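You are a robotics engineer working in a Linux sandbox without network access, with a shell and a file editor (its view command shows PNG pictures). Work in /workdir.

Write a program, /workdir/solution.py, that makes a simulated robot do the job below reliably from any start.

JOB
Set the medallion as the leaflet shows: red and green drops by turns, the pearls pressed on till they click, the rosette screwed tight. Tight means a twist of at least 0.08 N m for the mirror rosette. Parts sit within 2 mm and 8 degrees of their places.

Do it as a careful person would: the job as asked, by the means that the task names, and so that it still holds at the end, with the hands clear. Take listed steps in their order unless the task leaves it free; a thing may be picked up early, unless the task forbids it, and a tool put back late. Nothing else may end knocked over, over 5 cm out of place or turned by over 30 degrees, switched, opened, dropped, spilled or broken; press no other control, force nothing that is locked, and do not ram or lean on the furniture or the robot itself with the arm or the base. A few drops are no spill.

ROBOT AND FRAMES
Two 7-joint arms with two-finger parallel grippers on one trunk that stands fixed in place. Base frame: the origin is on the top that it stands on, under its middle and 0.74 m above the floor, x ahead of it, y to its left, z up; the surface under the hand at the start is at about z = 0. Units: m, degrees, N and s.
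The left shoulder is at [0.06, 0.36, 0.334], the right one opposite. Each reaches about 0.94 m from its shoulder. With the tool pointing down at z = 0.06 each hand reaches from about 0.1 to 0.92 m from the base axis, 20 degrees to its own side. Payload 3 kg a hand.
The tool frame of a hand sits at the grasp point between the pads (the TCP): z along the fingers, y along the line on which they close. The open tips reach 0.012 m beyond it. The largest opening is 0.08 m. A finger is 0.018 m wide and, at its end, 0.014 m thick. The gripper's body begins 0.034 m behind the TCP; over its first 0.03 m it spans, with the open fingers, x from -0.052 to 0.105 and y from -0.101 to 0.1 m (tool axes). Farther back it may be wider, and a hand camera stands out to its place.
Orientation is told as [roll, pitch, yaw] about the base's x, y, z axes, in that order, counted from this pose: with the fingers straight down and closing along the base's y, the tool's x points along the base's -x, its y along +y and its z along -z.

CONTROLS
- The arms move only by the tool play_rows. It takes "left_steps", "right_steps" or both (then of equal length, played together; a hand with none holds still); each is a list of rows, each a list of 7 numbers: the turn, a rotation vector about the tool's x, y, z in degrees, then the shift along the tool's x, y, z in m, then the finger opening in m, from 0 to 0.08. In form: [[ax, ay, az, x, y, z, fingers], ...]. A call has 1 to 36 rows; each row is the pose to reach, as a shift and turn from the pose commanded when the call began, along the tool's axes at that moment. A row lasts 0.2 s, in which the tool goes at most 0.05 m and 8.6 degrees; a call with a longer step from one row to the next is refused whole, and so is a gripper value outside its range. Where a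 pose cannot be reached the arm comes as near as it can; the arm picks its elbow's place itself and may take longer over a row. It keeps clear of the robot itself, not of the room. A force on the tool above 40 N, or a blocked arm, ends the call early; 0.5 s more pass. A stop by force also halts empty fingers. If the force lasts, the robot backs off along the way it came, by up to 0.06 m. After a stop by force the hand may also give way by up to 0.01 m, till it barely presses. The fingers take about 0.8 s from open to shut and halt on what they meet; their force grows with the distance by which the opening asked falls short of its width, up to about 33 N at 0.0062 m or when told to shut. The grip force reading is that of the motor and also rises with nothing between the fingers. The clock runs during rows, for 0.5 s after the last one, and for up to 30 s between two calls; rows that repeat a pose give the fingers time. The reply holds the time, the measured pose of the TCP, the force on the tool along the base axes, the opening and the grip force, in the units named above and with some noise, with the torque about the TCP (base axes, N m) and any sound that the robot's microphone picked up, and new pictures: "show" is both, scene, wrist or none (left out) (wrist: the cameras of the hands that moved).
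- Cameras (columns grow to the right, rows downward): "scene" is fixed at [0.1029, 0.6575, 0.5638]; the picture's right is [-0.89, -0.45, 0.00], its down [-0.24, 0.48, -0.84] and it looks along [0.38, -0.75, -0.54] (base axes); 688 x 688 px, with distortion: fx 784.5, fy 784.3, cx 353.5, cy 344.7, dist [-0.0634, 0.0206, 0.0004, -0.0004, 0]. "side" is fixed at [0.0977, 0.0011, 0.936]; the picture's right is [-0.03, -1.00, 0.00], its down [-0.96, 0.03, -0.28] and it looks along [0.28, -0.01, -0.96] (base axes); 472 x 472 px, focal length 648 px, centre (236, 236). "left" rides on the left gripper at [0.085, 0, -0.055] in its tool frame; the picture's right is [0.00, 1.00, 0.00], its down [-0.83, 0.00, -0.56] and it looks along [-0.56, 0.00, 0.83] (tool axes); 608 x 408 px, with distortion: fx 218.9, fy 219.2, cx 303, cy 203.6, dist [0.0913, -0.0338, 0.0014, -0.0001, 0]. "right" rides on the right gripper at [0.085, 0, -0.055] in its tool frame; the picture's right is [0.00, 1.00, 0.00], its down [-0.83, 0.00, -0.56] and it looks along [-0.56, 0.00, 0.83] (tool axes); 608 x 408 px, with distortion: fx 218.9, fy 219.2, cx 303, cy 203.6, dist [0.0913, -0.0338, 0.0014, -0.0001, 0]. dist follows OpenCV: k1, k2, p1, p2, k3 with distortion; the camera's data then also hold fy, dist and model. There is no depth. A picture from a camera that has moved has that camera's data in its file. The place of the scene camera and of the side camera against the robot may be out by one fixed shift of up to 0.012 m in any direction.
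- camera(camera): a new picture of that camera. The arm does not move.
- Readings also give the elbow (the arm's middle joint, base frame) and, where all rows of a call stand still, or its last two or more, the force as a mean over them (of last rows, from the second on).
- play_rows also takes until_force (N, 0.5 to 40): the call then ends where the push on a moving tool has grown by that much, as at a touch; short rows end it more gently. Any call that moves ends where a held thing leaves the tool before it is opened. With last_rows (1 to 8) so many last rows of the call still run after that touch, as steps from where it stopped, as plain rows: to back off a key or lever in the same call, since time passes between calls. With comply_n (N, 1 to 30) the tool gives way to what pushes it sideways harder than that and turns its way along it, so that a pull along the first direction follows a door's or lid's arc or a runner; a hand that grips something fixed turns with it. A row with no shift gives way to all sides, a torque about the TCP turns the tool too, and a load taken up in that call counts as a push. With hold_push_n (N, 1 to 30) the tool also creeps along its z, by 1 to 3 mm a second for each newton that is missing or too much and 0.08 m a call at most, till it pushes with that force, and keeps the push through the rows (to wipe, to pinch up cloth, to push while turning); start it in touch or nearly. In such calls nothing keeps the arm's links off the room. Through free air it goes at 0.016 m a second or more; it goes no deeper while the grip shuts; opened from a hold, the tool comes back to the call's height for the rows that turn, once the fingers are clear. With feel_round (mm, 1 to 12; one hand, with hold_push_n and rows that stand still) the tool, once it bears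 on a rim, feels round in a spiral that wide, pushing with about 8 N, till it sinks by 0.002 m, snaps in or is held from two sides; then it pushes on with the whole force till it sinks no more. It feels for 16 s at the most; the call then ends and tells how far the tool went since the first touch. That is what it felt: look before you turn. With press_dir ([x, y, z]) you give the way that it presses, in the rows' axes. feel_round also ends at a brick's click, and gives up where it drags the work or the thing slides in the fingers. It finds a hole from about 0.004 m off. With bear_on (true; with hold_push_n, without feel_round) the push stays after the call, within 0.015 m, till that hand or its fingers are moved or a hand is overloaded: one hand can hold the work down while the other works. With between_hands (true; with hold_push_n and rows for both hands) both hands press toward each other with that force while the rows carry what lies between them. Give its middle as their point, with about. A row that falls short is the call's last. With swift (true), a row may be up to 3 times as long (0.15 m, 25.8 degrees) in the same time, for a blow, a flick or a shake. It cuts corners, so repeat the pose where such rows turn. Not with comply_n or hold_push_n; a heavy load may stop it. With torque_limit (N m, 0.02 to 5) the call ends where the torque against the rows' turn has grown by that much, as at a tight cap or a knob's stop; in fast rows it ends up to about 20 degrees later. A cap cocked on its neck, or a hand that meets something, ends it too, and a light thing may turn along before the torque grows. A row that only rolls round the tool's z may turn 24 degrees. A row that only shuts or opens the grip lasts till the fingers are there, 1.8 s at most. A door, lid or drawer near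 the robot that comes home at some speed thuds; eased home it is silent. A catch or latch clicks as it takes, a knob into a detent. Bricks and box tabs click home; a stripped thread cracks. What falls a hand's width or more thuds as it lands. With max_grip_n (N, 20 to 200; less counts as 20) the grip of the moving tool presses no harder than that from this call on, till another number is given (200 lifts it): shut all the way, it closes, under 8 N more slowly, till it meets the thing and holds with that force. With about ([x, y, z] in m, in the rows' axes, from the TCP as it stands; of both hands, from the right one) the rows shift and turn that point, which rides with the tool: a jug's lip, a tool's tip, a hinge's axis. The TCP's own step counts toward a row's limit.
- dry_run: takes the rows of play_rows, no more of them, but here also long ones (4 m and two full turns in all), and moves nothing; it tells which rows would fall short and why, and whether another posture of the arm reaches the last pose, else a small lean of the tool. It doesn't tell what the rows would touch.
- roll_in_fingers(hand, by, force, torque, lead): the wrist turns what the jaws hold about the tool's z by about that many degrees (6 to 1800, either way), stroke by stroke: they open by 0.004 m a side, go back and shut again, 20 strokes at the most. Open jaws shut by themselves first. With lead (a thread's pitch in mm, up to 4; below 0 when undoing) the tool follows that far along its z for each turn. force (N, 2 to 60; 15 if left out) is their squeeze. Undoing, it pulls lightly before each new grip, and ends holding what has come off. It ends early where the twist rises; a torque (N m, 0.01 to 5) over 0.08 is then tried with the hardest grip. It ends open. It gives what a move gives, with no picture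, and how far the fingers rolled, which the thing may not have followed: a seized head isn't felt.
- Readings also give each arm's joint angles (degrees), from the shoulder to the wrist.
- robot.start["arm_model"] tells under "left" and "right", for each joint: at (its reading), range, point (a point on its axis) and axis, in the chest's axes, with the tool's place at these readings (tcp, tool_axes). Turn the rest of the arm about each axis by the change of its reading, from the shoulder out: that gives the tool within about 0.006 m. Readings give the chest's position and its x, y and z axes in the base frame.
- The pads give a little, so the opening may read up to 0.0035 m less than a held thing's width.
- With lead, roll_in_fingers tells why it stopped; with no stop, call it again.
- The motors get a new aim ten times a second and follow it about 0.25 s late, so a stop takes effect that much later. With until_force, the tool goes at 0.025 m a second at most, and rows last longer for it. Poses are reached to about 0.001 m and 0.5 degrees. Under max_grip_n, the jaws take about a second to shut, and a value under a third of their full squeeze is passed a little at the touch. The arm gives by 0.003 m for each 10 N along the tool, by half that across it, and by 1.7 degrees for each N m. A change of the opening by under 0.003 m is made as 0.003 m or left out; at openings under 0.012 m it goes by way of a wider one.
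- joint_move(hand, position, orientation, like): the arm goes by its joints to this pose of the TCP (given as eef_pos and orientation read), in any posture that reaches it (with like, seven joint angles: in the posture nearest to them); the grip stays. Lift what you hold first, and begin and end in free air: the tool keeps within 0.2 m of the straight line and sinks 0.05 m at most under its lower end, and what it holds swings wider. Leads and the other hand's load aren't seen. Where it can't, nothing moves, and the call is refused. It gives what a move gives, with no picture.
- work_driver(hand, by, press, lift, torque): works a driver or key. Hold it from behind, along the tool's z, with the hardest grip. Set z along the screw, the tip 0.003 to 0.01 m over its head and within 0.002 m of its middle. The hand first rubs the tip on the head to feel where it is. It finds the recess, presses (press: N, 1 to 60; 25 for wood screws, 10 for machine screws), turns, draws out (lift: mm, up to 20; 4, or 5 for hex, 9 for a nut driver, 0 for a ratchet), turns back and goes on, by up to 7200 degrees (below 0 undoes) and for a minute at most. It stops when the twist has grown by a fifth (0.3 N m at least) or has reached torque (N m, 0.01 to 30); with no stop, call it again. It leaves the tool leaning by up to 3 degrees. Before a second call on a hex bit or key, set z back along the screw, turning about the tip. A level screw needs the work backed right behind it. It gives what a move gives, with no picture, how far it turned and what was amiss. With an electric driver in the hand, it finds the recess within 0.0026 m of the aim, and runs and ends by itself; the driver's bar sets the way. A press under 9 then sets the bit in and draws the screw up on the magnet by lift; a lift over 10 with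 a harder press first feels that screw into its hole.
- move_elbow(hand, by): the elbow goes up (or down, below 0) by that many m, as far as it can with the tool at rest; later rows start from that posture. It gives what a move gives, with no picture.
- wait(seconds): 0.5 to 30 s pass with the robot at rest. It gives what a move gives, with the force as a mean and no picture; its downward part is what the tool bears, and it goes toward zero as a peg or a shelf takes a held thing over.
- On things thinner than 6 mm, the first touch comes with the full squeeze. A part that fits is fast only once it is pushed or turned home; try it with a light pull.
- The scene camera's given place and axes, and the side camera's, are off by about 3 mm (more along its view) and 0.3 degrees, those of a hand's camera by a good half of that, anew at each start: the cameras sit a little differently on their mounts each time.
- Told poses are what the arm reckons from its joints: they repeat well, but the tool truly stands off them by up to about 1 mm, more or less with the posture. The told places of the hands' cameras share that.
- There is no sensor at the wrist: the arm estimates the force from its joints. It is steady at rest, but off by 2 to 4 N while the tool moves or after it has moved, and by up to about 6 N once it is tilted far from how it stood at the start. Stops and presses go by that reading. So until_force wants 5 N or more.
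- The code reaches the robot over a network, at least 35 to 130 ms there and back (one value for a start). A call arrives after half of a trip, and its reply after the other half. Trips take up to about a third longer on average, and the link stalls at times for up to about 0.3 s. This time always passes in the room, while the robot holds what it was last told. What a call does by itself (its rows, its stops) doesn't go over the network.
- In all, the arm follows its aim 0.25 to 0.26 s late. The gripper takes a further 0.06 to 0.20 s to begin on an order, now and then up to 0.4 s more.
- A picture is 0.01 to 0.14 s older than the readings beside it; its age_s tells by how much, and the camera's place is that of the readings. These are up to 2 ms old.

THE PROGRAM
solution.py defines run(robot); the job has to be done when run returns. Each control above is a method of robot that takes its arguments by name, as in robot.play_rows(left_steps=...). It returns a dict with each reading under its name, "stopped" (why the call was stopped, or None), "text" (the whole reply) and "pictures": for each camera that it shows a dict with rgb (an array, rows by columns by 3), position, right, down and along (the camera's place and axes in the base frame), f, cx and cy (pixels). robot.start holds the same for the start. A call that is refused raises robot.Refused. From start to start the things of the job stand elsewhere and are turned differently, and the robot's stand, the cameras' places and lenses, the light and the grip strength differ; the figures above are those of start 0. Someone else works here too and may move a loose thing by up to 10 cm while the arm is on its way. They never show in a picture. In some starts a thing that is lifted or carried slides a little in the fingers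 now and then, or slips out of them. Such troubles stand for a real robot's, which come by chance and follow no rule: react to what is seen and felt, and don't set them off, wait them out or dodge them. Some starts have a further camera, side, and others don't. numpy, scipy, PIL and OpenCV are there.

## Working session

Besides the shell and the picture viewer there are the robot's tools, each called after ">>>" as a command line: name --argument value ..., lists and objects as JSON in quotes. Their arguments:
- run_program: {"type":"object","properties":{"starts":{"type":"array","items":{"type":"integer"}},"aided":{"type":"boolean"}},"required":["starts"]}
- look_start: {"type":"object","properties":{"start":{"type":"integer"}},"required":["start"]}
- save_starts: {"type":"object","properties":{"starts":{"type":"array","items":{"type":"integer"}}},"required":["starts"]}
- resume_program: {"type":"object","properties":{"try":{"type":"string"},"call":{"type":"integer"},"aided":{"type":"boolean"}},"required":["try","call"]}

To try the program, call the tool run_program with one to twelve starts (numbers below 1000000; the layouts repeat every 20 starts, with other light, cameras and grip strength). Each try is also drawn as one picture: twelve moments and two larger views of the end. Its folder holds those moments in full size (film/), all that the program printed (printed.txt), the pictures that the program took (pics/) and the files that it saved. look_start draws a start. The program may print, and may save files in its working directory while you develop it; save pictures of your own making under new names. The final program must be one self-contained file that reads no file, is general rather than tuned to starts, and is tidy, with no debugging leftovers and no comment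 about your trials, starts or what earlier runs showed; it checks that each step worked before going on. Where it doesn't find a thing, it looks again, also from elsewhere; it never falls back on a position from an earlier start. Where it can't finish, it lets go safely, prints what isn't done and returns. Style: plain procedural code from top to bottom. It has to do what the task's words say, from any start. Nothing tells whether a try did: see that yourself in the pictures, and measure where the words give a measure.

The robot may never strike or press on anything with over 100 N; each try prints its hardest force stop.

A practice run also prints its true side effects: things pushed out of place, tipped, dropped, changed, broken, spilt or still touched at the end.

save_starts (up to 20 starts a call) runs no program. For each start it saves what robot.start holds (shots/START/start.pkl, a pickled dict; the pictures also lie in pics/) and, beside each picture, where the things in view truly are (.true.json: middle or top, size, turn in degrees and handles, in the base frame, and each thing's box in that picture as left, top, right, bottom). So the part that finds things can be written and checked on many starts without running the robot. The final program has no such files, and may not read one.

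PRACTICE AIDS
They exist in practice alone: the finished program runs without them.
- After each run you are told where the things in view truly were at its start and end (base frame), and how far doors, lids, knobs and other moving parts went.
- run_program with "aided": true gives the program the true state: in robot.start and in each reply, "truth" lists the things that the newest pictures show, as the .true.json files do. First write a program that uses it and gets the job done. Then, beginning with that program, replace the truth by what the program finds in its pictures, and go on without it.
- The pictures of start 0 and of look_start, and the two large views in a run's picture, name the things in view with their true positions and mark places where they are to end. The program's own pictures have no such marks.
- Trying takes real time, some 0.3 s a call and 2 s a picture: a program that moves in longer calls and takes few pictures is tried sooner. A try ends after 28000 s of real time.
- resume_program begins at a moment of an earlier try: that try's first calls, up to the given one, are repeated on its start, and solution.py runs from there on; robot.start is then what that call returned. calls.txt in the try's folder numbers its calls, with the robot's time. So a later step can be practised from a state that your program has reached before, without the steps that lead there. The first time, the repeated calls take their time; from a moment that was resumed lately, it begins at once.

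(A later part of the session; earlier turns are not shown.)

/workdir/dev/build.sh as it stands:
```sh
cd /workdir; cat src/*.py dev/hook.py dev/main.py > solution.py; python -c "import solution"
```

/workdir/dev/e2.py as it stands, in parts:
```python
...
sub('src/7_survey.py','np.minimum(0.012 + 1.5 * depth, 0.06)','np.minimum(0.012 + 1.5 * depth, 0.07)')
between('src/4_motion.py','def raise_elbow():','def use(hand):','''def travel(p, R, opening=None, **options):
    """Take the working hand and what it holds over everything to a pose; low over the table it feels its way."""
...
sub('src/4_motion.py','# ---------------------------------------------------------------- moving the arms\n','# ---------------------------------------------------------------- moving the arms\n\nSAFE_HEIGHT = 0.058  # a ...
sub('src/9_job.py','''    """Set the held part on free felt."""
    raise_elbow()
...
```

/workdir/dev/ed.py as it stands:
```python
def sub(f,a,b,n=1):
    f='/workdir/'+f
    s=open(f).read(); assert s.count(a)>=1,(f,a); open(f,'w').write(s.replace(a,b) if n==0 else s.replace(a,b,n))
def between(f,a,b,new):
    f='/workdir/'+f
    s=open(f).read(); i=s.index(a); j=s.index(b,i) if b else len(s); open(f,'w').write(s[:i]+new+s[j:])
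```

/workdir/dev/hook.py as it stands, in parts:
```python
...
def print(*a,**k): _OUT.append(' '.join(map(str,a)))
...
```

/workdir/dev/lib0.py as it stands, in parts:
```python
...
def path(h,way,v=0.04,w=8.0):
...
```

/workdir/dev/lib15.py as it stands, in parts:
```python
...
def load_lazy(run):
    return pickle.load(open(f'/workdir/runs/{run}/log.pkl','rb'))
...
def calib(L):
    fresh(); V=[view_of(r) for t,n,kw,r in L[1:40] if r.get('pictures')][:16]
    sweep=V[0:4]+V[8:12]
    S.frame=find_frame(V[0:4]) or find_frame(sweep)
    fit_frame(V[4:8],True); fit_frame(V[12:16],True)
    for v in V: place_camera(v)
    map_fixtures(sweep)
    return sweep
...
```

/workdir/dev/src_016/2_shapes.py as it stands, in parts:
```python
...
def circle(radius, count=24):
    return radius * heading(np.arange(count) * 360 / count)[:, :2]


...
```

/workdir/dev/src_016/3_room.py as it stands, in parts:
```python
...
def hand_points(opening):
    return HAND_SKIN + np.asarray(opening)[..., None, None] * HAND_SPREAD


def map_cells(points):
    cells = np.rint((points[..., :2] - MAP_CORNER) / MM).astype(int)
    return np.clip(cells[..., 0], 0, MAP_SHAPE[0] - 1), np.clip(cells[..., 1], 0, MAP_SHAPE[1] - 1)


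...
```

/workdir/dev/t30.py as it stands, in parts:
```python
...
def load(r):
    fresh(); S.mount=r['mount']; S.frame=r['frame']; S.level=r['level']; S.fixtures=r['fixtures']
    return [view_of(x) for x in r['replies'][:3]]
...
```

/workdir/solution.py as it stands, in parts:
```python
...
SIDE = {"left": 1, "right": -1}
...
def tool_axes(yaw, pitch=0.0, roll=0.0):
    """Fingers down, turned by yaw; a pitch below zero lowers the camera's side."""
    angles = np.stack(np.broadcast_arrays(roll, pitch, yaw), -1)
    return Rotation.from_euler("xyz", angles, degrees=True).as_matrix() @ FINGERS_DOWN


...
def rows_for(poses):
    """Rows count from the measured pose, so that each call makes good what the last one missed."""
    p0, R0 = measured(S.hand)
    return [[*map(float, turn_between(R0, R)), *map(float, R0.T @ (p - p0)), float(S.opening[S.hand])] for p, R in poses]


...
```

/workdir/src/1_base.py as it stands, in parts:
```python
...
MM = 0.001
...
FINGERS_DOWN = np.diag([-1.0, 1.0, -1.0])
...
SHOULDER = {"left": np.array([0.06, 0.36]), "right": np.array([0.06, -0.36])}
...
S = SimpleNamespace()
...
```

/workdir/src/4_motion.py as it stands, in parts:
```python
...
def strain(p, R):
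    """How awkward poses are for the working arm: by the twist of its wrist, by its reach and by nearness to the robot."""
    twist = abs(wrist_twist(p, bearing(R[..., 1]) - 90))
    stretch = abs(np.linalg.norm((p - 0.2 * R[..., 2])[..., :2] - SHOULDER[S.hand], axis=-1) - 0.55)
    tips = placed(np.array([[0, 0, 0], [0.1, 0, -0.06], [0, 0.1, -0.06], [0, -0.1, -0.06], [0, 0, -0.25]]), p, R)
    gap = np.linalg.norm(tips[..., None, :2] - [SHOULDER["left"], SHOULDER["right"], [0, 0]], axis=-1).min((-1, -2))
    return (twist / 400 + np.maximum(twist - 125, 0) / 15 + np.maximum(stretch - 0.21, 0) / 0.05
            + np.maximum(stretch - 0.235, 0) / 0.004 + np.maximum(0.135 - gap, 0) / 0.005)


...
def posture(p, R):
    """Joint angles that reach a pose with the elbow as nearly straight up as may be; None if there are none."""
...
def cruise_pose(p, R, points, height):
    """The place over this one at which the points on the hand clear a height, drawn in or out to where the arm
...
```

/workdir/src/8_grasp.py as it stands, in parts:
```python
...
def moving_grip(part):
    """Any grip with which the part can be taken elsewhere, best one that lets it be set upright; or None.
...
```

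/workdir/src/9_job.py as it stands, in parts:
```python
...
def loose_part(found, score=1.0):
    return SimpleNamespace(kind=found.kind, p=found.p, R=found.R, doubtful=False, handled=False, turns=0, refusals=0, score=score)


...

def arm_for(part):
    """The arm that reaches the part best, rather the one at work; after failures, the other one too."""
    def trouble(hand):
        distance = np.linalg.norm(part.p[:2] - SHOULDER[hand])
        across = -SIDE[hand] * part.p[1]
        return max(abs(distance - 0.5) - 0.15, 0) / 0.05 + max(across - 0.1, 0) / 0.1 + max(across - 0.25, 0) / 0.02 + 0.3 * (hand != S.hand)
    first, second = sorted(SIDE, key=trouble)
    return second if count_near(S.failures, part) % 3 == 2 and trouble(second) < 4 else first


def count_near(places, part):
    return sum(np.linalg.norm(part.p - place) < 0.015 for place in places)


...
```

```bash
cd /workdir && sed -n '130,196p;210,214p' runs/017_start123/out.txt | grep -v 'hardest press[^/]*$\|touch$' | sed -E 's/([0-9]\.[0-9]{2})[0-9]+/\1/g; s/ +/ /g' | cut -c1-220; echo; grep -n -A22 "right pearl \[ 32[0-9]" runs/017_start122/out.txt | grep -v 'hardest press[^/]*$\|touch$' | sed -E 's/([0-9]\.[0-9]{2})[0-9]+/\1/g; s/ +/ /g' | cut -c1-200 | head -30
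```

```text
== 577.0 right pearl [ 242.5 -287. 6. ]
 hole 6 8.92 -1.69 73.33 0.57 0.63
 seen pearl [ 246.6 -289.9 5.8] tilt 0.0 yaw -3.64e-12 0
 costs None None
 no grip
== 615.3 left pearl [350.5 155.5 16. ]
 hole 3 1.89 -3.5 32.64 0.95 0.95
 seen pearl [350.8 154.8 15.4] tilt 0.0 yaw -1.03e-11 0
 plan True 0.3 [350.8 154.8 23.4] [ 0. 0. -80.] 0.02
 grip [-0.6 -0.1 -0.8] width 0.01 0.01
 in hand [0.5 0.1 8.8] moved [-0.1 0.1 -0. ] [0. 0. 0.] 0.75
 in hand [0.3 0.3 8.8] moved [-0.2 0.2 -0. ] [ 0. -0. -0.] 0.75
 frame 0.73 [ 1.2 -0.1 -0.6] -0.02
 lowered [[-0.0, 0.1, -0.9], [-0.2, -0.0, 0.6], [0.8, -0.1, -0.5]] [-0.1 0.6 -1.7] height 1.7 [-0.1, 1.3, 2.0]
 >> 450 play_rows heard: snap
 press [ 0.6 -1. 1.8] [-3.3, 4.6, 19.2] 1
 frame 0.67 [371.3 -40.1 33.7] -0.13
 home? pearl 60 [0.1 0. 0.2] 0.81
== 668.5 right pearl [ 246.6 -289.9 5.8]
 hole 6 8.34 -1.27 72.32 0.57 0.64
 seen pearl [ 246.7 -289.8 5.8] tilt 0.0 yaw -2.41e-12 0
 costs None None
 no grip
== 696.2 right pearl [193. 197.5 6. ]
 JOINTS REFUSED it found no way there; nothing moved [0.1 0.2 0.1] [ 85.5 25.6 -0. 118.7 -0. 35.6 -34.5] [22.9, -11.2, -4.4, 168.2, 1.4, 52.8, 2.5]
 JOINTS REFUSED it found no way there; nothing moved [0.1 0.2 0.2] [ 85.5 20.1 -0. 118.5 -0. 41.4 -34.5] [22.3, -21.6, -4.0, 167.2, 0.7, 64.3, 3.4]
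 JOINTS REFUSED it found no way there; nothing moved [0.1 0.2 0.2] [ 85.5 15.3 -0. 117.2 -0. 47.6 -34.5] [21.8, -29.9, -3.6, 164.4, 0.4, 75.3, 3.9]
 >> 474 play_rows right hand out of reach, approached as far as the arm can: row 18 (row 18: the arm would meet the other arm; short by 0.02 m and 5.0 degrees)
 >> 476 play_rows right hand out of reach, approached as far as the arm can: row 1 (row 1: the arm would meet the other arm; short by 0.02 m and 0.0 degrees)
 JOINTS REFUSED it found no way there; nothing moved [0.2 0.3 0.1] [ 77. 36.1 -0. 100.4 -0. 43.5 -43. ] [68.3, 24.3, 14.3, 127.6, -6.5, 29.8, -22.8]
 >> 477 play_rows right hand out of reach, approached as far as the arm can: row 1 (row 1: the arm would meet the other arm; short by 0.03 m and 0.0 degrees)
 JOINTS REFUSED it found no way there; nothing moved [0.2 0.3 0.2] [ 77. 31.3 -0. 100.1 -0. 48.6 -43. ] [68.3, 24.3, 14.3, 127.6, -6.5, 29.8, -22.8]
 >> 478 play_rows right hand out of reach, approached as far as the arm can: row 1 (row 1: the arm would meet the other arm; short by 0.03 m and 0.0 degrees)
 JOINTS REFUSED it found no way there; nothing moved [0.2 0.3 0.2] [ 77. 27.2 -0. 98.7 -0. 54.1 -43. ] [68.3, 24.3, 14.3, 127.6, -6.5, 29.8, -22.8]
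 >> 479 play_rows right hand out of reach, approached as far as the arm can: row 1 (row 1: the arm would meet the other arm; short by 0.03 m and 3.0 degrees)
 JOINTS REFUSED it found no way there; nothing moved [0.3 0.3 0.1] [ 71.8 33.7 -0. 104.7 -0. 41.6 71.8] [61.7, 24.1, 14.6, 122.7, -10.7, 34.2, -36.2]
 JOINTS REFUSED it found no way there; nothing moved [0.3 0.3 0.2] [ 71.8 28.7 -0. 104.4 -0. 46.8 71.8] [60.1, 18.3, 16.6, 122.4, -8.1, 40.1, -38.0]
 hole 6 5.46 1.36 70.14 0.50 0.66
 seen pearl [192.3 197. 6.3] tilt 0.0 yaw 1.80e-11 0
 plan True 0.0 [192.3 197. 14.3] [ 0. 0. 120.] 0.02
 grip [ 0.1 0.2 -0.4] width 0.01 0.01
 in hand [ 0.3 -0.2 8.5] moved [ 0.4 -0.2 0.1] [-0. -0. 0.] 0.85
 in hand [ 0.3 -0.2 8.5] moved [ 0. -0. 0.] [-0. -0. -0.] 0.82
 frame 0.78 [-0.9 0.3 -0.1] -0.14
 lowered [[0.1, 0.3, -0.0], [-0.2, 0.3, 0.5], [0.4, -0.1, -0.4]] [ 0.3 -0.6 -6.9] height 6.9 [-1.0, -2.2, 1.7]
 lowered [[-1.3, -0.4, 0.2], [0.4, 0.0, -0.2], [0.3, -0.0, -0.1]] [ 0.3 0.1 -7. ] height 7.0 [-1.3, -1.5, 0.4]
 lowered [[0.4, -0.1, 0.4], [0.1, -0.2, -0.1], [-0.1, -0.3, -0.4]] [-0.1 -0.4 -7.2] height 7.2 [-1.9, -1.7, 0.5]
 lowered [[-0.5, -0.3, -0.1], [0.3, 0.5, 0.5], [-0.2, 0.0, -0.2]] [-0.1 -0. -7.1] height 7.1 [-1.5, -1.8, 1.8]
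 lowered [[-0.5, 0.2, -0.0], [0.4, -0.3, -0.0], [0.5, -0.3, -0.0]] [ 0.6 -0.4 -6.9] height 6.9 [-1.5, -0.9, 1.5]
 down [-0.3 0. 0.6] [281.7 42.3 24.2] [0.1, 0.0, 105.0] tilt 3.94e-05
== 789.1 right pearl [281.7 42. 16.3]
 hole 6 14.93 3.05 70.14 0.86 0.91
 seen pearl [281.8 42.3 16.6] tilt 70.14 yaw 29.50 0
 costs None 2.08
 plan False 2.09 [285.2 39.5 25.3] [ 0. -12. 140.] 0.02
 grip [-0.2 -0.1 0.7] width 0.01 0.01
 down [ 0. 0.5 -0.6] [280.9 46.5 25.8] [-0.2, 45.3, 104.8] tilt 12.82
== 838.6 right pearl [282. 42.5 17.4]
 hole 6 0.82 -1.51 25.89 0.99 0.96
== 906.2 right pearl [ 246.7 -289.8 5.8]
 hole 6 8.14 -2.75 98.20 0.58 0.63
 seen pearl [ 246.6 -289.9 5.6] tilt 0.0 yaw -3.21e-12 0
 costs None None
 no grip

158:== 685.6 right pearl [ 323.5 -309.5 6. ]
159- hole 6 2.48 -3.5 98.81 0.60 0.60
160- seen pearl [ 323.9 -307.8 5.1] tilt 0.0 yaw -1.04e-11 0
161- costs None 1.47
162- plan False 1.48 [ 324.8 -306.5 14.8] [ 0. 24. 55.] 0.02
163- grip [ 0.1 0.1 -0.3] width 0.01 0.01
165- down [-0.3 0.2 -0.9] [281.7 42.8 26.2] [-0.4, 20.2, 105.0] tilt 4.72
166-== 751.0 right pearl [281.8 42.2 15.2]
167- hole 6 0.68 -3.43 27.52 0.97 0.93
168- seen pearl [281.5 42.5 15.5] tilt 0.0 yaw -1.04e-11 0
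169- plan True 0.0 [281.5 42.5 23.5] [ 0. 0. 105.] 0.02
170- grip [-0.1 -0.1 -0.3] width 0.01 0.01
171- in hand [ 0.3 -0. 8.4] moved [ 0.2 -0. 0. ] [-0. -0. 0.] 0.81
172- in hand [0.3 0.2 8.4] moved [-0. 0.2 0. ] [ 0. 0. -0.] 0.82
173- frame 0.79 [-0.4 -0.2 -0.6] 0.18
175- lowered [[0.6, -0.3, -0.0], [0.0, 0.4, -0.3], [-0.5, 0.2, 0.3]] [-0.3 -0.3 -1.5] height 1.5 [-0.9, 1.7, 1.1]
177- >> 540 play_rows heard: snap
178- press [ 1. -0. 1.2] [-1.6, -1.4, 16.5] 1
179- frame 0.71 [370.1 -39.1 33.4] 0.28
180- home? pearl 300 [ 0.1 -0. 0.4] 0.81
```

```bash
cd /workdir && cat > dev/t39.py <<'EOF'
exec(open('/workdir/dev/lib15.py').read())
L=load_lazy('017_start123'); S.robot=SimpleNamespace(start=L[0][3],dry_run=lambda **k:dict(text=''))
print([ (r['t'] if 't' in r else None,r['text'][:200]) for t,n,kw,r in L[1:] if n=='dry_run' and 'short' in r['text']][:10])
calib(L); S.hand='right'; S.opening={'right':0.04,'left':0.04}
S.reply=[r for t,n,kw,r in L[1:] if 't' in r and r['t']<615 and 'right_eef_pos' in r][-1]
part=loose_part(SimpleNamespace(kind='pearl',p=np.array([246.6,-289.9,5.8])*MM,R=np.eye(3))); S.parts=[part]
_in=in_reach
def in_reach(p,R):
    a=posture(p,R); b=cruise_pose(p,R,hand_points(0.04),0.1)
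    print('  try',p*1e3,Rotation.from_matrix(R @ FINGERS_DOWN).as_euler("xyz", degrees=True),a,b[1],strain(p,R)); return _in(p,R)
_r=roomiest
def roomiest(o,h,f):
    k=np.argsort(o.cost)[:3]; print('least',o.cost[k],Rotation.from_matrix(o.R[k] @ FINGERS_DOWN).as_euler("xyz", degrees=True)); return _r(o,h,f)
g=moving_grip(part); print(g and g.cost)
import PIL.Image
im=np.clip(S.fixtures/0.08,0,1)[::-1,::-1]*255; im=np.dstack([im]*3).astype(np.uint8); c=map_cells(part.p); cv2.circle(im,(1199-int(c[1]),799-int(c[0])),8,(255,0,0),1)
cv2.imwrite('v/a.png',im[::1,::1,::-1])
EOF
python dev/t39.py
```

```text
[]
least [2.1  2.11 2.12] [[ 0. 45. 40.]
 [ 0. 45. 45.]
 [ 0. 45. 40.]]
None
```

View /workdir/v/a.png

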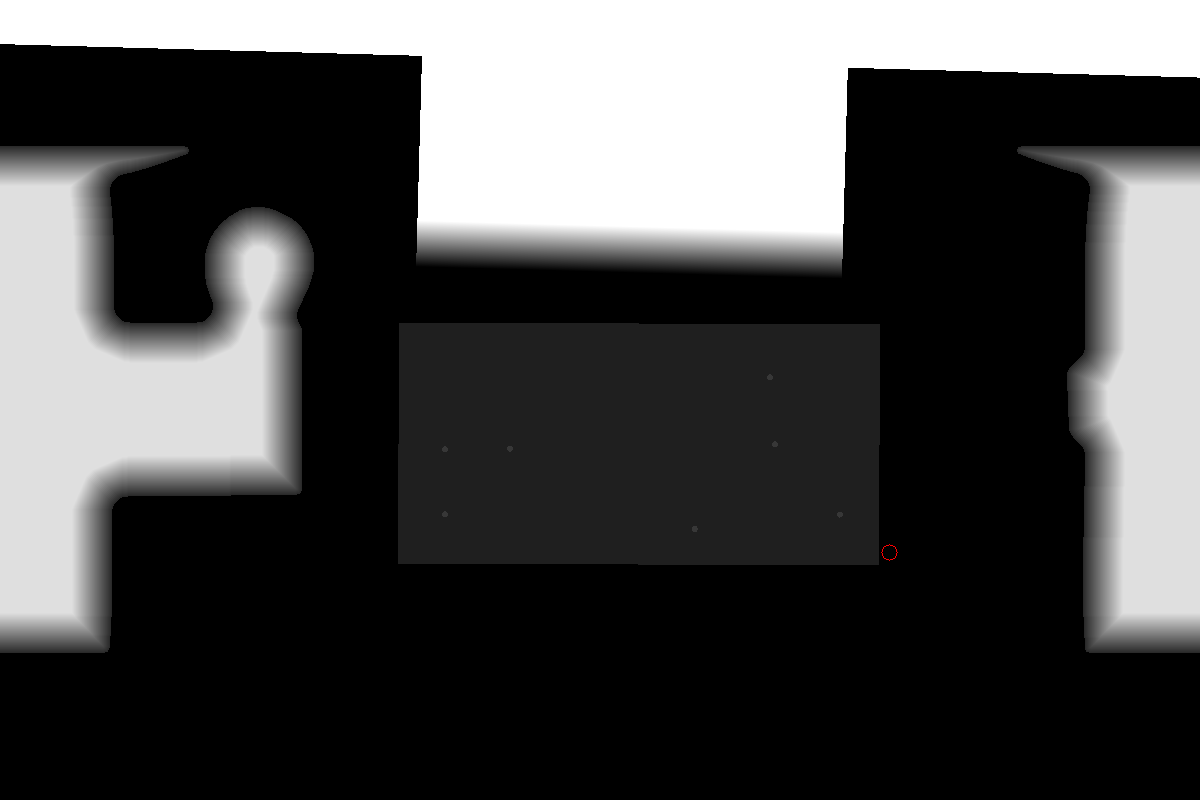

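```bash
cd /workdir && ls shots | head -30 | tr '\n' ' '; ls shots/3 shots/3/pics; cat > dev/t40.py <<'EOF'
import json,glob,numpy as np
for s in range(20):
    T={}
    for f in glob.glob(f'/workdir/shots/{s}/**/*.true.json',recursive=True):
        d=json.load(open(f)); d=d['things'] if isinstance(d,dict) else d
        for t in d:
            c=t.get('centre') or t.get('middle') or t.get('top')
            if c and any(k in t['name'] for k in('drop','drilled','rosette')): T[tuple(c)]=t['name']
    out=[]
    for c,n in T.items():
        r=[np.hypot(c[0]-.06,c[1]-y) for y in (.36,-.36)]
        if min(r)<0.33: out.append((n.split()[-1][:5],[round(v*1000) for v in c],round(min(r),2),round(max(r),2)))
    print(s,len(T),out)
EOF
python dev/t40.py
```

```text
0 1 10 11 12 13 14 15 16 17 18 19 2 3 4 5 6 7 8 9 shots/3:
pics
start.pkl

shots/3/pics:
000_left.json
000_left.png
000_left.true.json
000_right.json
000_right.png
000_right.true.json
000_scene.json
000_scene.png
000_scene.true.json
000_side.json
000_side.png
000_side.true.json
0 13 [('stone', [236, 154, 17], np.float64(0.27), np.float64(0.54)), ('pearl', [296, 238, 7], np.float64(0.27), np.float64(0.64)), ('pearl', [276, -211, 17], np.float64(0.26), np.float64(0.61)), ('pearl', [228, -76, 7], np.float64(0.33), np.float64(0.47))]
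1 13 [('stone', [323, -242, 11], np.float64(0.29), np.float64(0.66)), ('pearl', [350, 205, 17], np.float64(0.33), np.float64(0.64)), ('pearl', [215, 219, 7], np.float64(0.21), np.float64(0.6)), ('pearl', [283, -240, 7], np.float64(0.25), np.float64(0.64))]
2 13 [('stone', [288, -176, 17], np.float64(0.29), np.float64(0.58)), ('pearl', [324, -308, 7], np.float64(0.27), np.float64(0.72)), ('pearl', [256, -107, 17], np.float64(0.32), np.float64(0.51))]
3 13 [('pearl', [193, 197, 7], np.float64(0.21), np.float64(0.57)), ('pearl', [247, -290, 7], np.float64(0.2), np.float64(0.68)), ('pearl', [219, -120, 7], np.float64(0.29), np.float64(0.51))]
4 13 [('stone', [241, -180, 17], np.float64(0.26), np.float64(0.57)), ('stone', [248, 90, 17], np.float64(0.33), np.float64(0.49)), ('pearl', [306, 212, 7], np.float64(0.29), np.float64(0.62)), ('pearl', [328, -292, 7], np.float64(0.28), np.float64(0.7)), ('pearl', [225, -77, 7], np.float64(0.33), np.float64(0.47))]
5 13 [('stone', [372, -322, 7], np.float64(0.31), np.float64(0.75)), ('stone', [219, 146, 7], np.float64(0.27), np.float64(0.53)), ('pearl', [271, 182, 17], np.float64(0.28), np.float64(0.58)), ('pearl', [278, -301, 7], np.float64(0.23), np.float64(0.7)), ('pearl', [275, -127, 17], np.float64(0.32), np.float64(0.53))]
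6 13 [('pearl', [351, 224, 17], np.float64(0.32), np.float64(0.65)), ('pearl', [278, 187, 17], np.float64(0.28), np.float64(0.59)), ('pearl', [239, -205, 7], np.float64(0.24), np.float64(0.59))]
7 13 [('stone', [377, -312, 7], np.float64(0.32), np.float64(0.74)), ('pearl', [253, 163, 17], np.float64(0.28), np.float64(0.56)), ('pearl', [216, -254, 7], np.float64(0.19), np.float64(0.63)), ('pearl', [246, -107, 17], np.float64(0.31), np.float64(0.5))]
8 13 [('stone', [338, 226, 7], np.float64(0.31), np.float64(0.65)), ('stone', [345, -243, 17], np.float64(0.31), np.float64(0.67)), ('pearl', [227, 148, 7], np.float64(0.27), np.float64(0.53)), ('pearl', [290, -254, 17], np.float64(0.25), np.float64(0.66)), ('pearl', [242, -90, 17], np.float64(0.33), np.float64(0.49))]
9 13 [('stone', [369, -333, 7], np.float64(0.31), np.float64(0.76)), ('stone', [300, -156, 17], np.float64(0.31), np.float64(0.57)), ('pearl', [257, 182, 17], np.float64(0.27), np.float64(0.58)), ('pearl', [341, -188, 17], np.float64(0.33), np.float64(0.62)), ('pearl', [289, -306, 7], np.float64(0.24), np.float64(0.7))]
10 13 [('stone', [328, -331, 7], np.float64(0.27), np.float64(0.74)), ('stone', [264, 152, 17], np.float64(0.29), np.float64(0.55)), ('stone', [345, -243, 17], np.float64(0.31), np.float64(0.67)), ('pearl', [266, 219, 7], np.float64(0.25), np.float64(0.61)), ('pearl', [237, -220, 17], np.float64(0.23), np.float64(0.61)), ('pearl', [256, -126, 17], np.float64(0.31), np.float64(0.52))]
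11 13 [('stone', [345, -243, 17], np.float64(0.31), np.float64(0.67)), ('pearl', [292, 190, 17], np.float64(0.29), np.float64(0.6)), ('pearl', [310, -292, 7], np.float64(0.26), np.float64(0.7)), ('pearl', [200, -78, 7], np.float64(0.31), np.float64(0.46))]
12 13 [('stone', [335, -336, 7], np.float64(0.28), np.float64(0.75)), ('stone', [291, 128, 17], np.float64(0.33), np.float64(0.54)), ('pearl', [201, 199, 7], np.float64(0.21), np.float64(0.58)), ('pearl', [268, -288, 7], np.float64(0.22), np.float64(0.68)), ('pearl', [247, -99, 17], np.float64(0.32), np.float64(0.5))]
13 13 [('stone', [273, 194, 17], np.float64(0.27), np.float64(0.59)), ('pearl', [262, 112, 17], np.float64(0.32), np.float64(0.51)), ('pearl', [268, -302, 7], np.float64(0.22), np.float64(0.69)), ('pearl', [219, -75, 7], np.float64(0.33), np.float64(0.46))]
14 13 [('stone', [239, -153, 17], np.float64(0.27), np.float64(0.54)), ('stone', [356, 350, 7], np.float64(0.3), np.float64(0.77)), ('pearl', [295, 326, 7], np.float64(0.24), np.float64(0.73)), ('pearl', [283, -199, 7], np.float64(0.28), np.float64(0.6))]
15 13 [('stone', [245, -176, 17], np.float64(0.26), np.float64(0.57)), ('stone', [318, 191, 17], np.float64(0.31), np.float64(0.61)), ('pearl', [224, 143, 7], np.float64(0.27), np.float64(0.53)), ('pearl', [282, -297, 7], np.float64(0.23), np.float64(0.69)), ('pearl', [219, -76, 7], np.float64(0.33), np.float64(0.46))]
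16 13 [('stone', [246, -187, 17], np.float64(0.25), np.float64(0.58)), ('pearl', [250, 155, 17], np.float64(0.28), np.float64(0.55)), ('pearl', [331, -288, 7], np.float64(0.28), np.float64(0.7)), ('pearl', [246, -116, 17], np.float64(0.31), np.float64(0.51))]
17 13 [('pearl', [294, 212, 7], np.float64(0.28), np.float64(0.62)), ('pearl', [312, -275, 17], np.float64(0.27), np.float64(0.68)), ('pearl', [243, -110, 17], np.float64(0.31), np.float64(0.5))]
18 13 [('stone', [225, -258, 7], np.float64(0.19), np.float64(0.64)), ('stone', [311, 155, 17], np.float64(0.32), np.float64(0.57)), ('pearl', [252, 178, 17], np.float64(0.26), np.float64(0.57)), ('pearl', [315, -294, 7], np.float64(0.26), np.float64(0.7))]
19 13 [('stone', [327, -339, 7], np.float64(0.27), np.float64(0.75)), ('pearl', [226, -240, 7], np.float64(0.2), np.float64(0.62)), ('pearl', [236, -129, 17], np.float64(0.29), np.float64(0.52))]
```

```bash
cd /workdir && cat > dev/x_reach.py <<'EOF'

def run(robot):
    S.robot, S.reply = robot, robot.start
    S.opening = {hand: 0.03 for hand in SIDE}
    def jm(hand,p,R):
        S.hand=hand; j=posture(np.array(p),R)
        angles = Rotation.from_matrix(R @ FINGERS_DOWN).as_euler("xyz", degrees=True)
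        S.reply=robot.joint_move(hand=hand,position=list(p),orientation=angles.tolist(),like=j.tolist())
        print(hand,S.reply[hand+'_joint angles'],S.reply[hand+'_elbow'])
    jm('left',[0.33,0.05,0.15],tool_axes(-90))
    for park,yaw in (([0.39,-0.5,0.24],60),([0.5,-0.5,0.25],60),([0.39,-0.56,0.24],-30),([0.45,-0.5,0.28],0)):
        jm('right',park,tool_axes(yaw))
        S.hand='left'
        print('park',park,yaw)
        for y in (-0.2,-0.25,-0.29,-0.33,-0.37):
            row=[]
            for x in (0.17,0.21,0.25,0.29,0.33):
                s=''
                for yw in (-90,180,0):
                    R=tool_axes(yw)
                    t=robot.dry_run(left_steps=rows_for([(np.array([x,y,0.09]),R),(np.array([x,y,0.015]),R)]))['text']
                    s+='.' if 'short' not in t else 'A' if 'another posture' in t else 'M' if 'other arm' in t else 'x'
                row.append(s)
            print(y,' '.join(row))
    print(t)
EOF
cat src/*.py dev/x_reach.py > solution.py; python -c "import solution"
```

```text
(no output)
```

>>> run_program --starts '[3]' --aided true

```text
start 3: the program ran to its end; ended at 23 s after 305 calls; force stops 0; side effects: none; picture: runs/018_start3/film.png
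truly, at the start (base frame, m): red drop stone middle [0.412, 0.119, 0.017], turned 155.0 degrees; green drop stone middle [0.304, 0.067, 0.017], turned 3.0 degrees; red drop stone middle [0.286, 0.116, 0.017], turned -167.0 degrees; green drop stone middle [0.488, 0.032, 0.007], turned 39.0 degrees; red drop stone middle [0.487, -0.183, 0.012], turned 162.0 degrees; green drop stone middle [0.482, -0.103, 0.012], turned -49.0 degrees; half drilled pearl middle [0.35, 0.155, 0.017], turned 90.0 degrees; half drilled pearl middle [0.352, 0.09, 0.017], turned 90.0 degrees; half drilled pearl middle [0.193, 0.197, 0.007], turned -114.0 degrees; half drilled pearl middle [0.339, -0.165, 0.017], turned 110.0 degrees; half drilled pearl middle [0.247, -0.29, 0.007], turned -42.0 degrees; half drilled pearl middle [0.219, -0.12, 0.007], turned -51.0 degrees; mirror rosette middle [0.402, -0.202, 0.022], turned 148.0 degrees; medallion leaflet middle [0.625, -0.031, 0.133], turned -91.0 degrees; medallion frame middle [0.37, -0.04, 0.026], turned -90.0 degrees; blue setting board middle [0.355, -0.04, 0.009], turned -90.0 degrees
truly, at the end (base frame, m): red drop stone middle [0.412, 0.119, 0.017], turned 155.0 degrees; green drop stone middle [0.304, 0.067, 0.017], turned 3.0 degrees; red drop stone middle [0.286, 0.116, 0.017], turned -167.0 degrees; green drop stone middle [0.488, 0.032, 0.007], turned 39.0 degrees; red drop stone middle [0.487, -0.183, 0.012], turned 162.0 degrees; green drop stone middle [0.482, -0.103, 0.012], turned -49.0 degrees; half drilled pearl middle [0.35, 0.155, 0.017], turned 90.0 degrees; half drilled pearl middle [0.352, 0.09, 0.017], turned 90.0 degrees; half drilled pearl middle [0.193, 0.197, 0.007], turned -114.0 degrees; half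 drilled pearl middle [0.339, -0.165, 0.017], turned 110.0 degrees; half drilled pearl middle [0.247, -0.29, 0.007], turned -42.0 degrees; half drilled pearl middle [0.219, -0.12, 0.007], turned -51.0 degrees; mirror rosette middle [0.402, -0.202, 0.022], turned 148.0 degrees; medallion frame middle [0.37, -0.04, 0.026], turned -90.0 degrees; blue setting board middle [0.355, -0.04, 0.009], turned -90.0 degrees; pink kurti middle [0.375, -0.573, 0.032], its own corners (two of the hem, then the upper outer ends) [[0.37, -0.494, 0.001], [0.378, -0.566, 0.001], [0.276, -0.622, 0.001], [0.451, -0.518, 0.001]], the middle of its top edge [0.352, -0.657, 0.005], 20% lying open
left [48.2, -3.0, 0.7, 154.3, -0.1, 28.6, -41.2] [0.103, 0.3098, 0.654]
right [-21.4, -25.9, -1.8, 159.9, -0.8, 45.9, -82.3] [-0.0, -0.3391, 0.6541]
park [0.39, -0.5, 0.24] 60
-0.2 ... ... ... ... ...
-0.25 MMx ... ... ... ...
-0.29 MMM x.x ..x ... ...
-0.33 MMM xMM x.M ... ...
-0.37 xMx xMM xAM ... ...
right [-18.2, -8.3, 0.6, 141.4, 0.3, 46.8, -77.7] [0.0949, -0.371, 0.6589]
park [0.5, -0.5, 0.25] 60
-0.2 ... ... ... ... ...
-0.25 MMx ... ... ... ...
-0.29 MMx x.x ..x ... ...
-0.33 MMM MMM x.M ... ...
-0.37 xMx xMM xAM ... ...
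right [-30.8, -20.4, -0.4, 155.3, 0.0, 45.0, -1.1] [0.0321, -0.344, 0.6591]
park [0.39, -0.56, 0.24] -30
-0.2 ... ... ... ... ...
-0.25 MMM ... ... ... ...
-0.29 MMM x.x ..x ... ...
-0.33 MMM xMM xAM ... ...
-0.37 xMx xMM MAM ..A ...
right [-21.1, -19.2, 1.4, 147.4, 0.4, 51.9, -20.2] [0.0371, -0.3492, 0.6602]
park [0.45, -0.5, 0.28] 0
-0.2 ... ... ... ... ...
-0.25 MMx ... ... ... ...
-0.29 MMx x.x ..x ... ...
-0.33 MMM MMM x.M ... ...
-0.37 xMx xMM xAM ... ...
every row is in reach
```

```bash
cd /workdir && cat > /tmp/e.py <<'EOF'
import sys; sys.path.insert(0,'/workdir/dev')
from ed import *
sub('src/4_motion.py','''    gap = np.linalg.norm(tips[..., None, :2] - [SHOULDER["left"], SHOULDER["right"], [0, 0]], axis=-1).min((-1, -2))
''','''    gaps = np.linalg.norm(tips[..., None, :2] - [SHOULDER["left"], SHOULDER["right"], [0, 0]], axis=-1).min(-1)
    crowding = np.max([0.135, 0.135, 0.135, 0.135, 0.195] - gaps, -1)
''')
sub('src/4_motion.py','np.maximum(0.135 - gap, 0) / 0.005','np.maximum(crowding, 0) / 0.005')
between('src/9_job.py','def arm_for(part):','def count_near','''def arm_for(part):
    """The arm that reaches the part best from straight above, rather the one at work; after a failure, the other one."""
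    def trouble(hand):
        reach, across = (np.linalg.norm(part.p[:2] - SHOULDER[hand] * [1, side]) for side in (1, -1))
        return (max(0.34 - reach, 0) / 0.03 + max(reach - 0.74, 0) / 0.015 + max(0.22 - across, 0) / 0.03
                + max(reach - 0.62, 0) / 0.2 + 0.3 * (hand != S.hand))
    first, second = sorted(SIDE, key=trouble)
    return second if count_near(S.failures, part) % 2 and trouble(second) < 6 else first


''')
EOF
python /tmp/e.py; bash dev/build.sh
```

```text
(no output)
```

>>> run_program --starts '[143,127]'

```text
start 143: the program ran to its end; ended at 1481 s after 850 calls; force stops 0; side effects: none; picture: runs/019_start143/film.png
truly, at the start (base frame, m): red drop stone middle [0.412, 0.119, 0.017], turned 155.0 degrees; green drop stone middle [0.305, 0.067, 0.017], turned 3.0 degrees; red drop stone middle [0.286, 0.116, 0.017], turned -167.0 degrees; green drop stone middle [0.488, 0.032, 0.007], turned 39.0 degrees; red drop stone middle [0.486, -0.183, 0.012], turned 162.0 degrees; green drop stone middle [0.482, -0.103, 0.012], turned -49.0 degrees; half drilled pearl middle [0.35, 0.155, 0.017], turned 90.0 degrees; half drilled pearl middle [0.352, 0.09, 0.017], turned 90.0 degrees; half drilled pearl middle [0.193, 0.197, 0.007], turned -114.0 degrees; half drilled pearl middle [0.339, -0.165, 0.017], turned 110.0 degrees; half drilled pearl middle [0.247, -0.29, 0.007], turned -42.0 degrees; half drilled pearl middle [0.219, -0.12, 0.007], turned -52.0 degrees; mirror rosette middle [0.402, -0.202, 0.022], turned 148.0 degrees; medallion leaflet middle [0.625, -0.031, 0.133], turned -91.0 degrees; reel holder middle [0.53, 0.34, 0.023], turned -90.0 degrees; medallion frame middle [0.37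, -0.04, 0.026], turned -90.0 degrees
truly, at the end (base frame, m): red drop stone middle [0.346, -0.018, 0.041], turned 136.0 degrees; green drop stone middle [0.374, -0.01, 0.041], turned 77.0 degrees; red drop stone middle [0.361, -0.067, 0.041], turned -103.0 degrees; green drop stone middle [0.34, -0.046, 0.041], turned -162.0 degrees; red drop stone middle [0.395, -0.029, 0.041], turned 17.0 degrees; green drop stone middle [0.389, -0.058, 0.041], turned -43.0 degrees; half drilled pearl middle [0.331, -0.076, 0.043], turned 36.0 degrees; half drilled pearl middle [0.352, 0.013, 0.043], turned 132.0 degrees; half drilled pearl middle [0.419, -0.05, 0.043], turned 61.0 degrees; half drilled pearl middle [0.404, 0.001, 0.043], turned 36.0 degrees; half drilled pearl middle [0.382, -0.089, 0.043], turned -6.0 degrees; half drilled pearl middle [0.316, -0.026, 0.043], turned -65.0 degrees; mirror rosette middle [0.367, -0.038, 0.046], turned 153.0 degrees; pink kurti middle [0.374, -0.573, 0.032], its own corners (two of the hem, then the upper outer ends) [[0.37, -0.494, 0.001], [0.378, -0.566, 0.001], [0.276, -0.622, 0.001], [0.451, -0.518, 0.001]], the middle of its top edge [0.351, -0.657, 0.005], 20% lying open; teal end bead middle [0.335, 0.511, 0.01], turned 90.0 degrees; pearl thread middle [0.408, 0.413, 0.005]
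END 1481.3 []

start 127: the program ran to its end; ended at 1212 s after 768 calls; force stops 0; side effects: none; picture: runs/019_start127/film.png
truly, at the start (base frame, m): red drop stone middle [0.422, 0.102, 0.017], turned 133.0 degrees; green drop stone middle [0.377, -0.312, 0.007], turned 173.0 degrees; red drop stone middle [0.396, 0.252, 0.007], turned 151.0 degrees; green drop stone middle [0.493, 0.162, 0.007], turned -86.0 degrees; red drop stone middle [0.482, -0.251, 0.013], turned 0.0 degrees; green drop stone middle [0.486, -0.058, 0.007], turned -94.0 degrees; half drilled pearl middle [0.336, 0.158, 0.017], turned 3.0 degrees; half drilled pearl middle [0.377, 0.098, 0.017], turned -171.0 degrees; half drilled pearl middle [0.253, 0.163, 0.017], turned 147.0 degrees; half drilled pearl middle [0.357, -0.134, 0.017], turned 94.0 degrees; half drilled pearl middle [0.216, -0.254, 0.007], turned -121.0 degrees; half drilled pearl middle [0.246, -0.107, 0.017], turned 123.0 degrees; mirror rosette middle [0.445, -0.187, 0.022], turned -164.0 degrees; medallion leaflet middle [0.619, -0.033, 0.133], turned -92.0 degrees; reel holder middle [0.53, 0.34, 0.023], turned -90.0 degrees; pearl thread middle [0.408, 0.413, 0.005]
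truly, at the end (base frame, m): red drop stone middle [0.394, -0.024, 0.041], turned 30.0 degrees; green drop stone middle [0.369, -0.009, 0.041], turned 89.0 degrees; red drop stone middle [0.369, -0.067, 0.041], turned -90.0 degrees; green drop stone middle [0.394, -0.053, 0.041], turned -30.0 degrees; red drop stone middle [0.344, -0.024, 0.041], turned 150.0 degrees; green drop stone middle [0.344, -0.053, 0.041], turned -152.0 degrees; half drilled pearl middle [0.343, -0.084, 0.043], turned -96.0 degrees; half drilled pearl middle [0.343, 0.007, 0.043], turned -118.0 degrees; half drilled pearl middle [0.396, -0.085, 0.043], turned 150.0 degrees; half drilled pearl middle [0.396, 0.007, 0.043], turned 73.0 degrees; half drilled pearl middle [0.316, -0.038, 0.043], turned -132.0 degrees; half drilled pearl middle [0.422, -0.039, 0.043], turned 59.0 degrees; mirror rosette middle [0.369, -0.039, 0.046], turned -157.0 degrees; pink kurti middle [0.374, -0.573, 0.032], its own corners (two of the hem, then the upper outer ends) [[0.37, -0.494, 0.001], [0.378, -0.566, 0.001], [0.276, -0.622, 0.001], [0.451, -0.518, 0.001]], the middle of its top edge [0.351, -0.657, 0.005], 20% lying open; pearl thread middle [0.408, 0.413, 0.005]; reel holder middle [0.53, 0.34, 0.023], turned -90.0 degrees
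END 1211.8 []
```

```bash
cd /workdir && grep -n "^==\|^survey\|^  frame\|REFUSED\|OTHER\|NO POS\|short\|leant\|blocked\|rolled\|no grip\|not there\|lost\|slipped\|stopped" runs/019_start143/out.txt | sed -E 's/([0-9]\.[0-9]{2})[0-9]+/\1/g; s/ +/ /g' | cut -c1-130
```

```text
1:survey [ 0.4 -0. 0. ] [('red', [412.0, 120.0, 16.0], 0, 1.0), ('red', [285.0, 117.0, 16.0], 0, 1.0), ('red', [488.0, -184.0, 8.0
2:== 64.5 left red [411.6 119.6 16. ]
6:== 98.4 left red [285.4 116.6 16. ]
12: frame 0.86 [ 0.1 0.2 -0. ] 0.29
14: frame 0.79 [369.9 -39.2 34. ] 0.15
16:== 151.2 right red [ 487.6 -183.6 7.8]
22: >> 104 dry_run right hand would fall short: row 1 (row 1: joint 7 at its end (1 is at the shoulder); short by 0.01 m and 19.0 
24:== 203.0 left red [ 341.7 -221.3 15.8]
33: frame 0.84 [-0. -0.2 0.1] 0.18
35: frame 0.8 [369.8 -39.2 34.1] 0.32
37:== 257.5 right red [411.8 119.3 16.7]
38: not there
39:survey [ 0.4 -0. 0. ] [('red', [436.0, 69.0, 16.0], 0, 1.0), ('green', [304.0, 67.0, 16.0], 0, 1.0), ('green', [489.0, 33.0, 6.
40:== 294.6 left red [436.2 68.6 16.1]
46: frame 0.88 [ 0.3 0. -0.5] 0.20
47: >> 195 play_rows stopped in row 7 (left hand): touch
49: frame 0.75 [369.9 -39.1 34.1] 0.27
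51: frame 0.77 [369.8 -39.3 34.1] 0.29
55:== 358.3 left green [303.6 67.4 16.3]
61: frame 0.78 [ 0.3 -0.5 -0.8] 0.24
63: frame 0.73 [370. -39.4 33.9] 0.27
65:== 406.4 left green [488.8 33. 6. ]
71: >> 261 play_rows stopped in row 10 (left hand): touch
73:== 453.1 left green [401.9 77.9 16.5]
79: frame 0.76 [-0.5 0.3 -0.2] 0.34
80: >> 286 play_rows stopped in row 6 (left hand): touch
83: frame 0.71 [369.9 -39.6 33.8] 0.22
85:== 498.2 left green [ 482.8 -103.2 8.7]
92:== 545.3 left green [401.5 78.2 17. ]
99: frame 0.72 [0.2 0. 0. ] 0.28
100: >> 347 play_rows stopped in row 7 (left hand): touch
102: frame 0.69 [369.9 -39.7 34.2] 0.36
104: frame 0.69 [370.2 -39.7 33.9] 0.35
111:== 601.0 left pearl [349. 155.5 16. ]
118: frame 0.75 [-0.2 0.1 0.1] 0.40
119: >> 380 play_rows stopped in row 7 (left hand): touch
122: >> 387 play_rows stopped in row 6 (left hand): touch
125: frame 0.77 [370.2 -39.8 34.2] 0.27
127:== 653.3 left pearl [ 338.5 -165.5 16. ]
134: frame 0.79 [-0.2 -0.2 -0.9] 0.30
135: >> 421 play_rows stopped in row 7 (left hand): touch
138: >> 428 play_rows stopped in row 5 (left hand): touch
141: frame 0.68 [370.3 -40.2 33.7] 0.23
143:== 711.7 left pearl [350.5 91. 16. ]
150: frame 0.75 [ 0.2 0.5 -0.2] 0.27
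151: >> 464 play_rows stopped in row 7 (left hand): touch
153: >> 470 play_rows stopped in row 7 (left hand): touch
156: frame 0.67 [370.3 -40.2 33.8] 0.14
158:== 767.8 left pearl [ 238. -288.5 6. ]
159: JOINTS REFUSED it found no way there; nothing moved [ 0.2 -0.4 0.1] [ 73.9 49.1 0.8 78.1 18.2 50.5 -87. ] [40.8, 45.9, 39.9, 
160: JOINTS REFUSED it found no way there; nothing moved [ 0.2 -0.4 0.2] [ 73.8 44.7 0.6 78.1 17.3 54.7 -85.5] [35.7, 43.8, 47.2, 
161: JOINTS REFUSED it found no way there; nothing moved [ 0.2 -0.4 0.2] [ 73.7 41.1 0.5 76.8 16.5 59.5 -84.1] [33.6, 40.4, 50.9, 
162: >> 492 play_rows left hand out of reach, approached as far as the arm can: row 17 (row 17: the arm would meet the robot's bod
164: >> 495 play_rows left hand out of reach, approached as far as the arm can: row 2 (row 2: the arm would meet the other arm; sh
165: JOINTS REFUSED it found no way there; nothing moved [ 0.2 -0.3 0.2] [ 77.3 25.3 0.6 111.2 21.7 40.9 -88.3] [31.3, 64.8, 63.9,
166: >> 496 play_rows left hand out of reach, approached as far as the arm can: row 1 (row 1: the arm would meet the other arm; sh
167: JOINTS REFUSED it found no way there; nothing moved [ 0.2 -0.3 0.2] [ 77.1 20.6 0.4 110.2 19.8 46.3 -85.9] [31.3, 64.9, 63.9,
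168: >> 497 play_rows left hand out of reach, approached as far as the arm can: row 4 (row 4: the arm would meet the robot's body;
175: JOINTS REFUSED it found no way there; nothing moved [ 0.2 -0.3 0.1] [ 72.9 34. 0.5 107.5 10.7 28.2 -35.7] [64.8, 36.5, 6.5, 1
176: JOINTS REFUSED it found no way there; nothing moved [ 0.2 -0.3 0.2] [ 72.9 28.6 0.4 107.8 9.5 33.2 -34.3] [64.3, 31.8, 6.9, 1
177: JOINTS REFUSED it found no way there; nothing moved [ 0.2 -0.3 0.2] [ 72.8 24. 0.2 106.9 8.5 38.8 -33.1] [65.4, 27.5, 5.3, 99
180:== 847.9 left pearl [ 282.3 -143.8 15.2]
187: frame 0.77 [ 0.3 -0.1 0.3] 0.30
189: >> 561 play_rows stopped in row 6 (left hand): touch
192: frame 0.73 [370.2 -40.3 33.7] 0.17
194:== 917.9 left pearl [ 218.5 -120.5 6. ]
201: frame 0.72 [-0.1 0.4 0.4] 0.36
202: >> 603 play_rows stopped in row 8 (left hand): touch
204: >> 609 play_rows stopped in row 6 (left hand): touch
207: frame 0.72 [370.5 -40.3 34.1] 0.30
209:== 994.1 left pearl [500.5 293.5 6. ]
213: not there
214:== 1008.8 left pearl [485.5 299.5 6. ]
215: not there
216:survey [ 0.4 -0. 0. ] [('rosette', [402.0, -203.0, 23.0], 0, 1.0), ('pearl', [411.0, -198.0, 16.0], 0, 0.14), ('pearl', [480.0
217:== 1045.5 right pearl [ 410.5 -198.5 16. ]
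218: not there
219:== 1073.2 right pearl [479.5 301. 6. ]
221: not there
224:survey [ 0.4 -0. 0. ] [('rosette', [403.0, -204.0, 23.0], 0, 1.0), ('pearl', [190.0, 198.0, 6.0], 0, 0.31), ('pearl', [486.0, 
225:== 1130.5 right pearl [190. 197.5 6. ]
226: JOINTS REFUSED it found no way there; nothing moved [0.3 0.3 0.1] [ 72. 33.8 -0. 104.6 -0. 41.7 72.1] [-21.3, -25.9, -1.6, 15
227: JOINTS REFUSED it found no way there; nothing moved [0.3 0.3 0.2] [ 72. 28.8 -0. 104.3 -0. 46.9 72.1] [-21.3, -25.9, -1.6, 15
233: >> 711 play_rows stopped in row 9 (right hand): touch
235:== 1187.7 right pearl [282.3 41.9 15.9]
242:== 1241.1 right pearl [282.3 42.2 18.9]
249: frame 0.75 [-0.1 -0.8 -0. ] -0.00
250: >> 778 play_rows stopped in row 8 (right hand): touch
252: >> 784 play_rows stopped in row 6 (right hand): touch
255: frame 0.67 [370.4 -40.8 33.8] 0.01
257: frame 0.69 [370.5 -40.8 33.9] 0.13
270:== 1327.9 left rosette [ 402.8 -203.7 22.5]
279: frame 0.78 [ 0. 0.3 -0. ] 0.35
280: >> 822 play_rows stopped in row 9 (left hand): touch
282: >> 823 roll_in_fingers fingers rolled: 540.0 / strokes: 4
283: rolled [368.4 -39.3 63. ] [0.2, 0.3, 90.3]
284: >> 824 roll_in_fingers fingers rolled: 495.0 / strokes: 5 / stopped: the twist at the wrist rose to the torque asked for
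285: rolled [367.4 -37.2 61.6] [0.5, -0.3, 148.7]
286: >> 825 roll_in_fingers fingers rolled: 2.0 / strokes: 2 / stopped: the twist at the wrist rose to the torque asked for
287: rolled [367.3 -37. 61.3] [0.4, -0.3, 141.4]
289: frame 0.24 [370.9 -41.9 30.9] -3.07
290: frame 0.37 [369.2 -39.1 31.3] -11.11
```

```bash
cd /workdir; grep -h -A1 "roll_in_fingers" runs/01[2-9]*/out.txt | grep "fingers rolled" | sed -E 's/.*rolled: ([0-9.]+) . strokes: ([0-9]+)(.*)/\1 \2 \3/; s/. stopped: the twist at the wrist rose to the torque asked for/STOP/' | tr '\n' ';' | cut -c1-1500; echo; ls runs/019_start143 | head -20
cat > dev/x_reach.py <<'EOF'

def run(robot):
    S.robot, S.reply = robot, robot.start
    S.opening = {hand: 0.03 for hand in SIDE}
    def jm(hand,p,R):
        S.hand=hand; j=posture(np.array(p),R)
        if j is None: return '  -'
        angles = Rotation.from_matrix(R @ FINGERS_DOWN).as_euler("xyz", degrees=True)
        try: S.reply=robot.joint_move(hand=hand,position=list(p),orientation=angles.tolist(),like=j.tolist())
        except robot.Refused as w: return '  R' if 'no way' in str(w) else '  ?'
        return '%3d'%S.reply[hand+'_joint angles'][2]
    jm('right',[0.39,-0.5,0.24],tool_axes(60))
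    jm('left',[0.36,0.05,0.15],tool_axes(-90))
    S.reply=robot.play_rows(left_steps=[[0,0,0,0,0,0,0.03]])
    for yw in (-90,180,0):
        print('yaw',yw)
        for y in (0.05,-0.05,-0.15,-0.22,-0.29,-0.35):
            row=[]
            for x in (0.15,0.18,0.21,0.24,0.27,0.30):
                row.append(jm('left',[x,y,0.112],tool_axes(yw)))
                if row[-1].strip() not in 'R?-': jm('left',[0.34,-0.05,0.13],tool_axes(yw))
            print('%5.2f'%y,' '.join(row))
EOF
cat src/*.py dev/x_reach.py > solution.py; python -c "import solution"
```

```text
540.0 4 ;540.0 4 ;12.0 2  STOP;540.0 4 ;496.0 5  STOP;540.0 5 ;520.0 6  STOP;540.0 4 ;505.0 7  STOP;540.0 4 ;493.0 5  STOP;2.0 2  STOP;540.0 5 ;520.0 6  STOP;2.0 2  STOP;540.0 4 ;494.0 5  STOP;1.0 2  STOP;540.0 4 ;495.0 5  STOP;1.0 2  STOP;540.0 4 ;495.0 5  STOP;2.0 2  STOP;

calls.txt
film
film.png
log.pkl
out.txt
pics
printed.txt
solution.py
```

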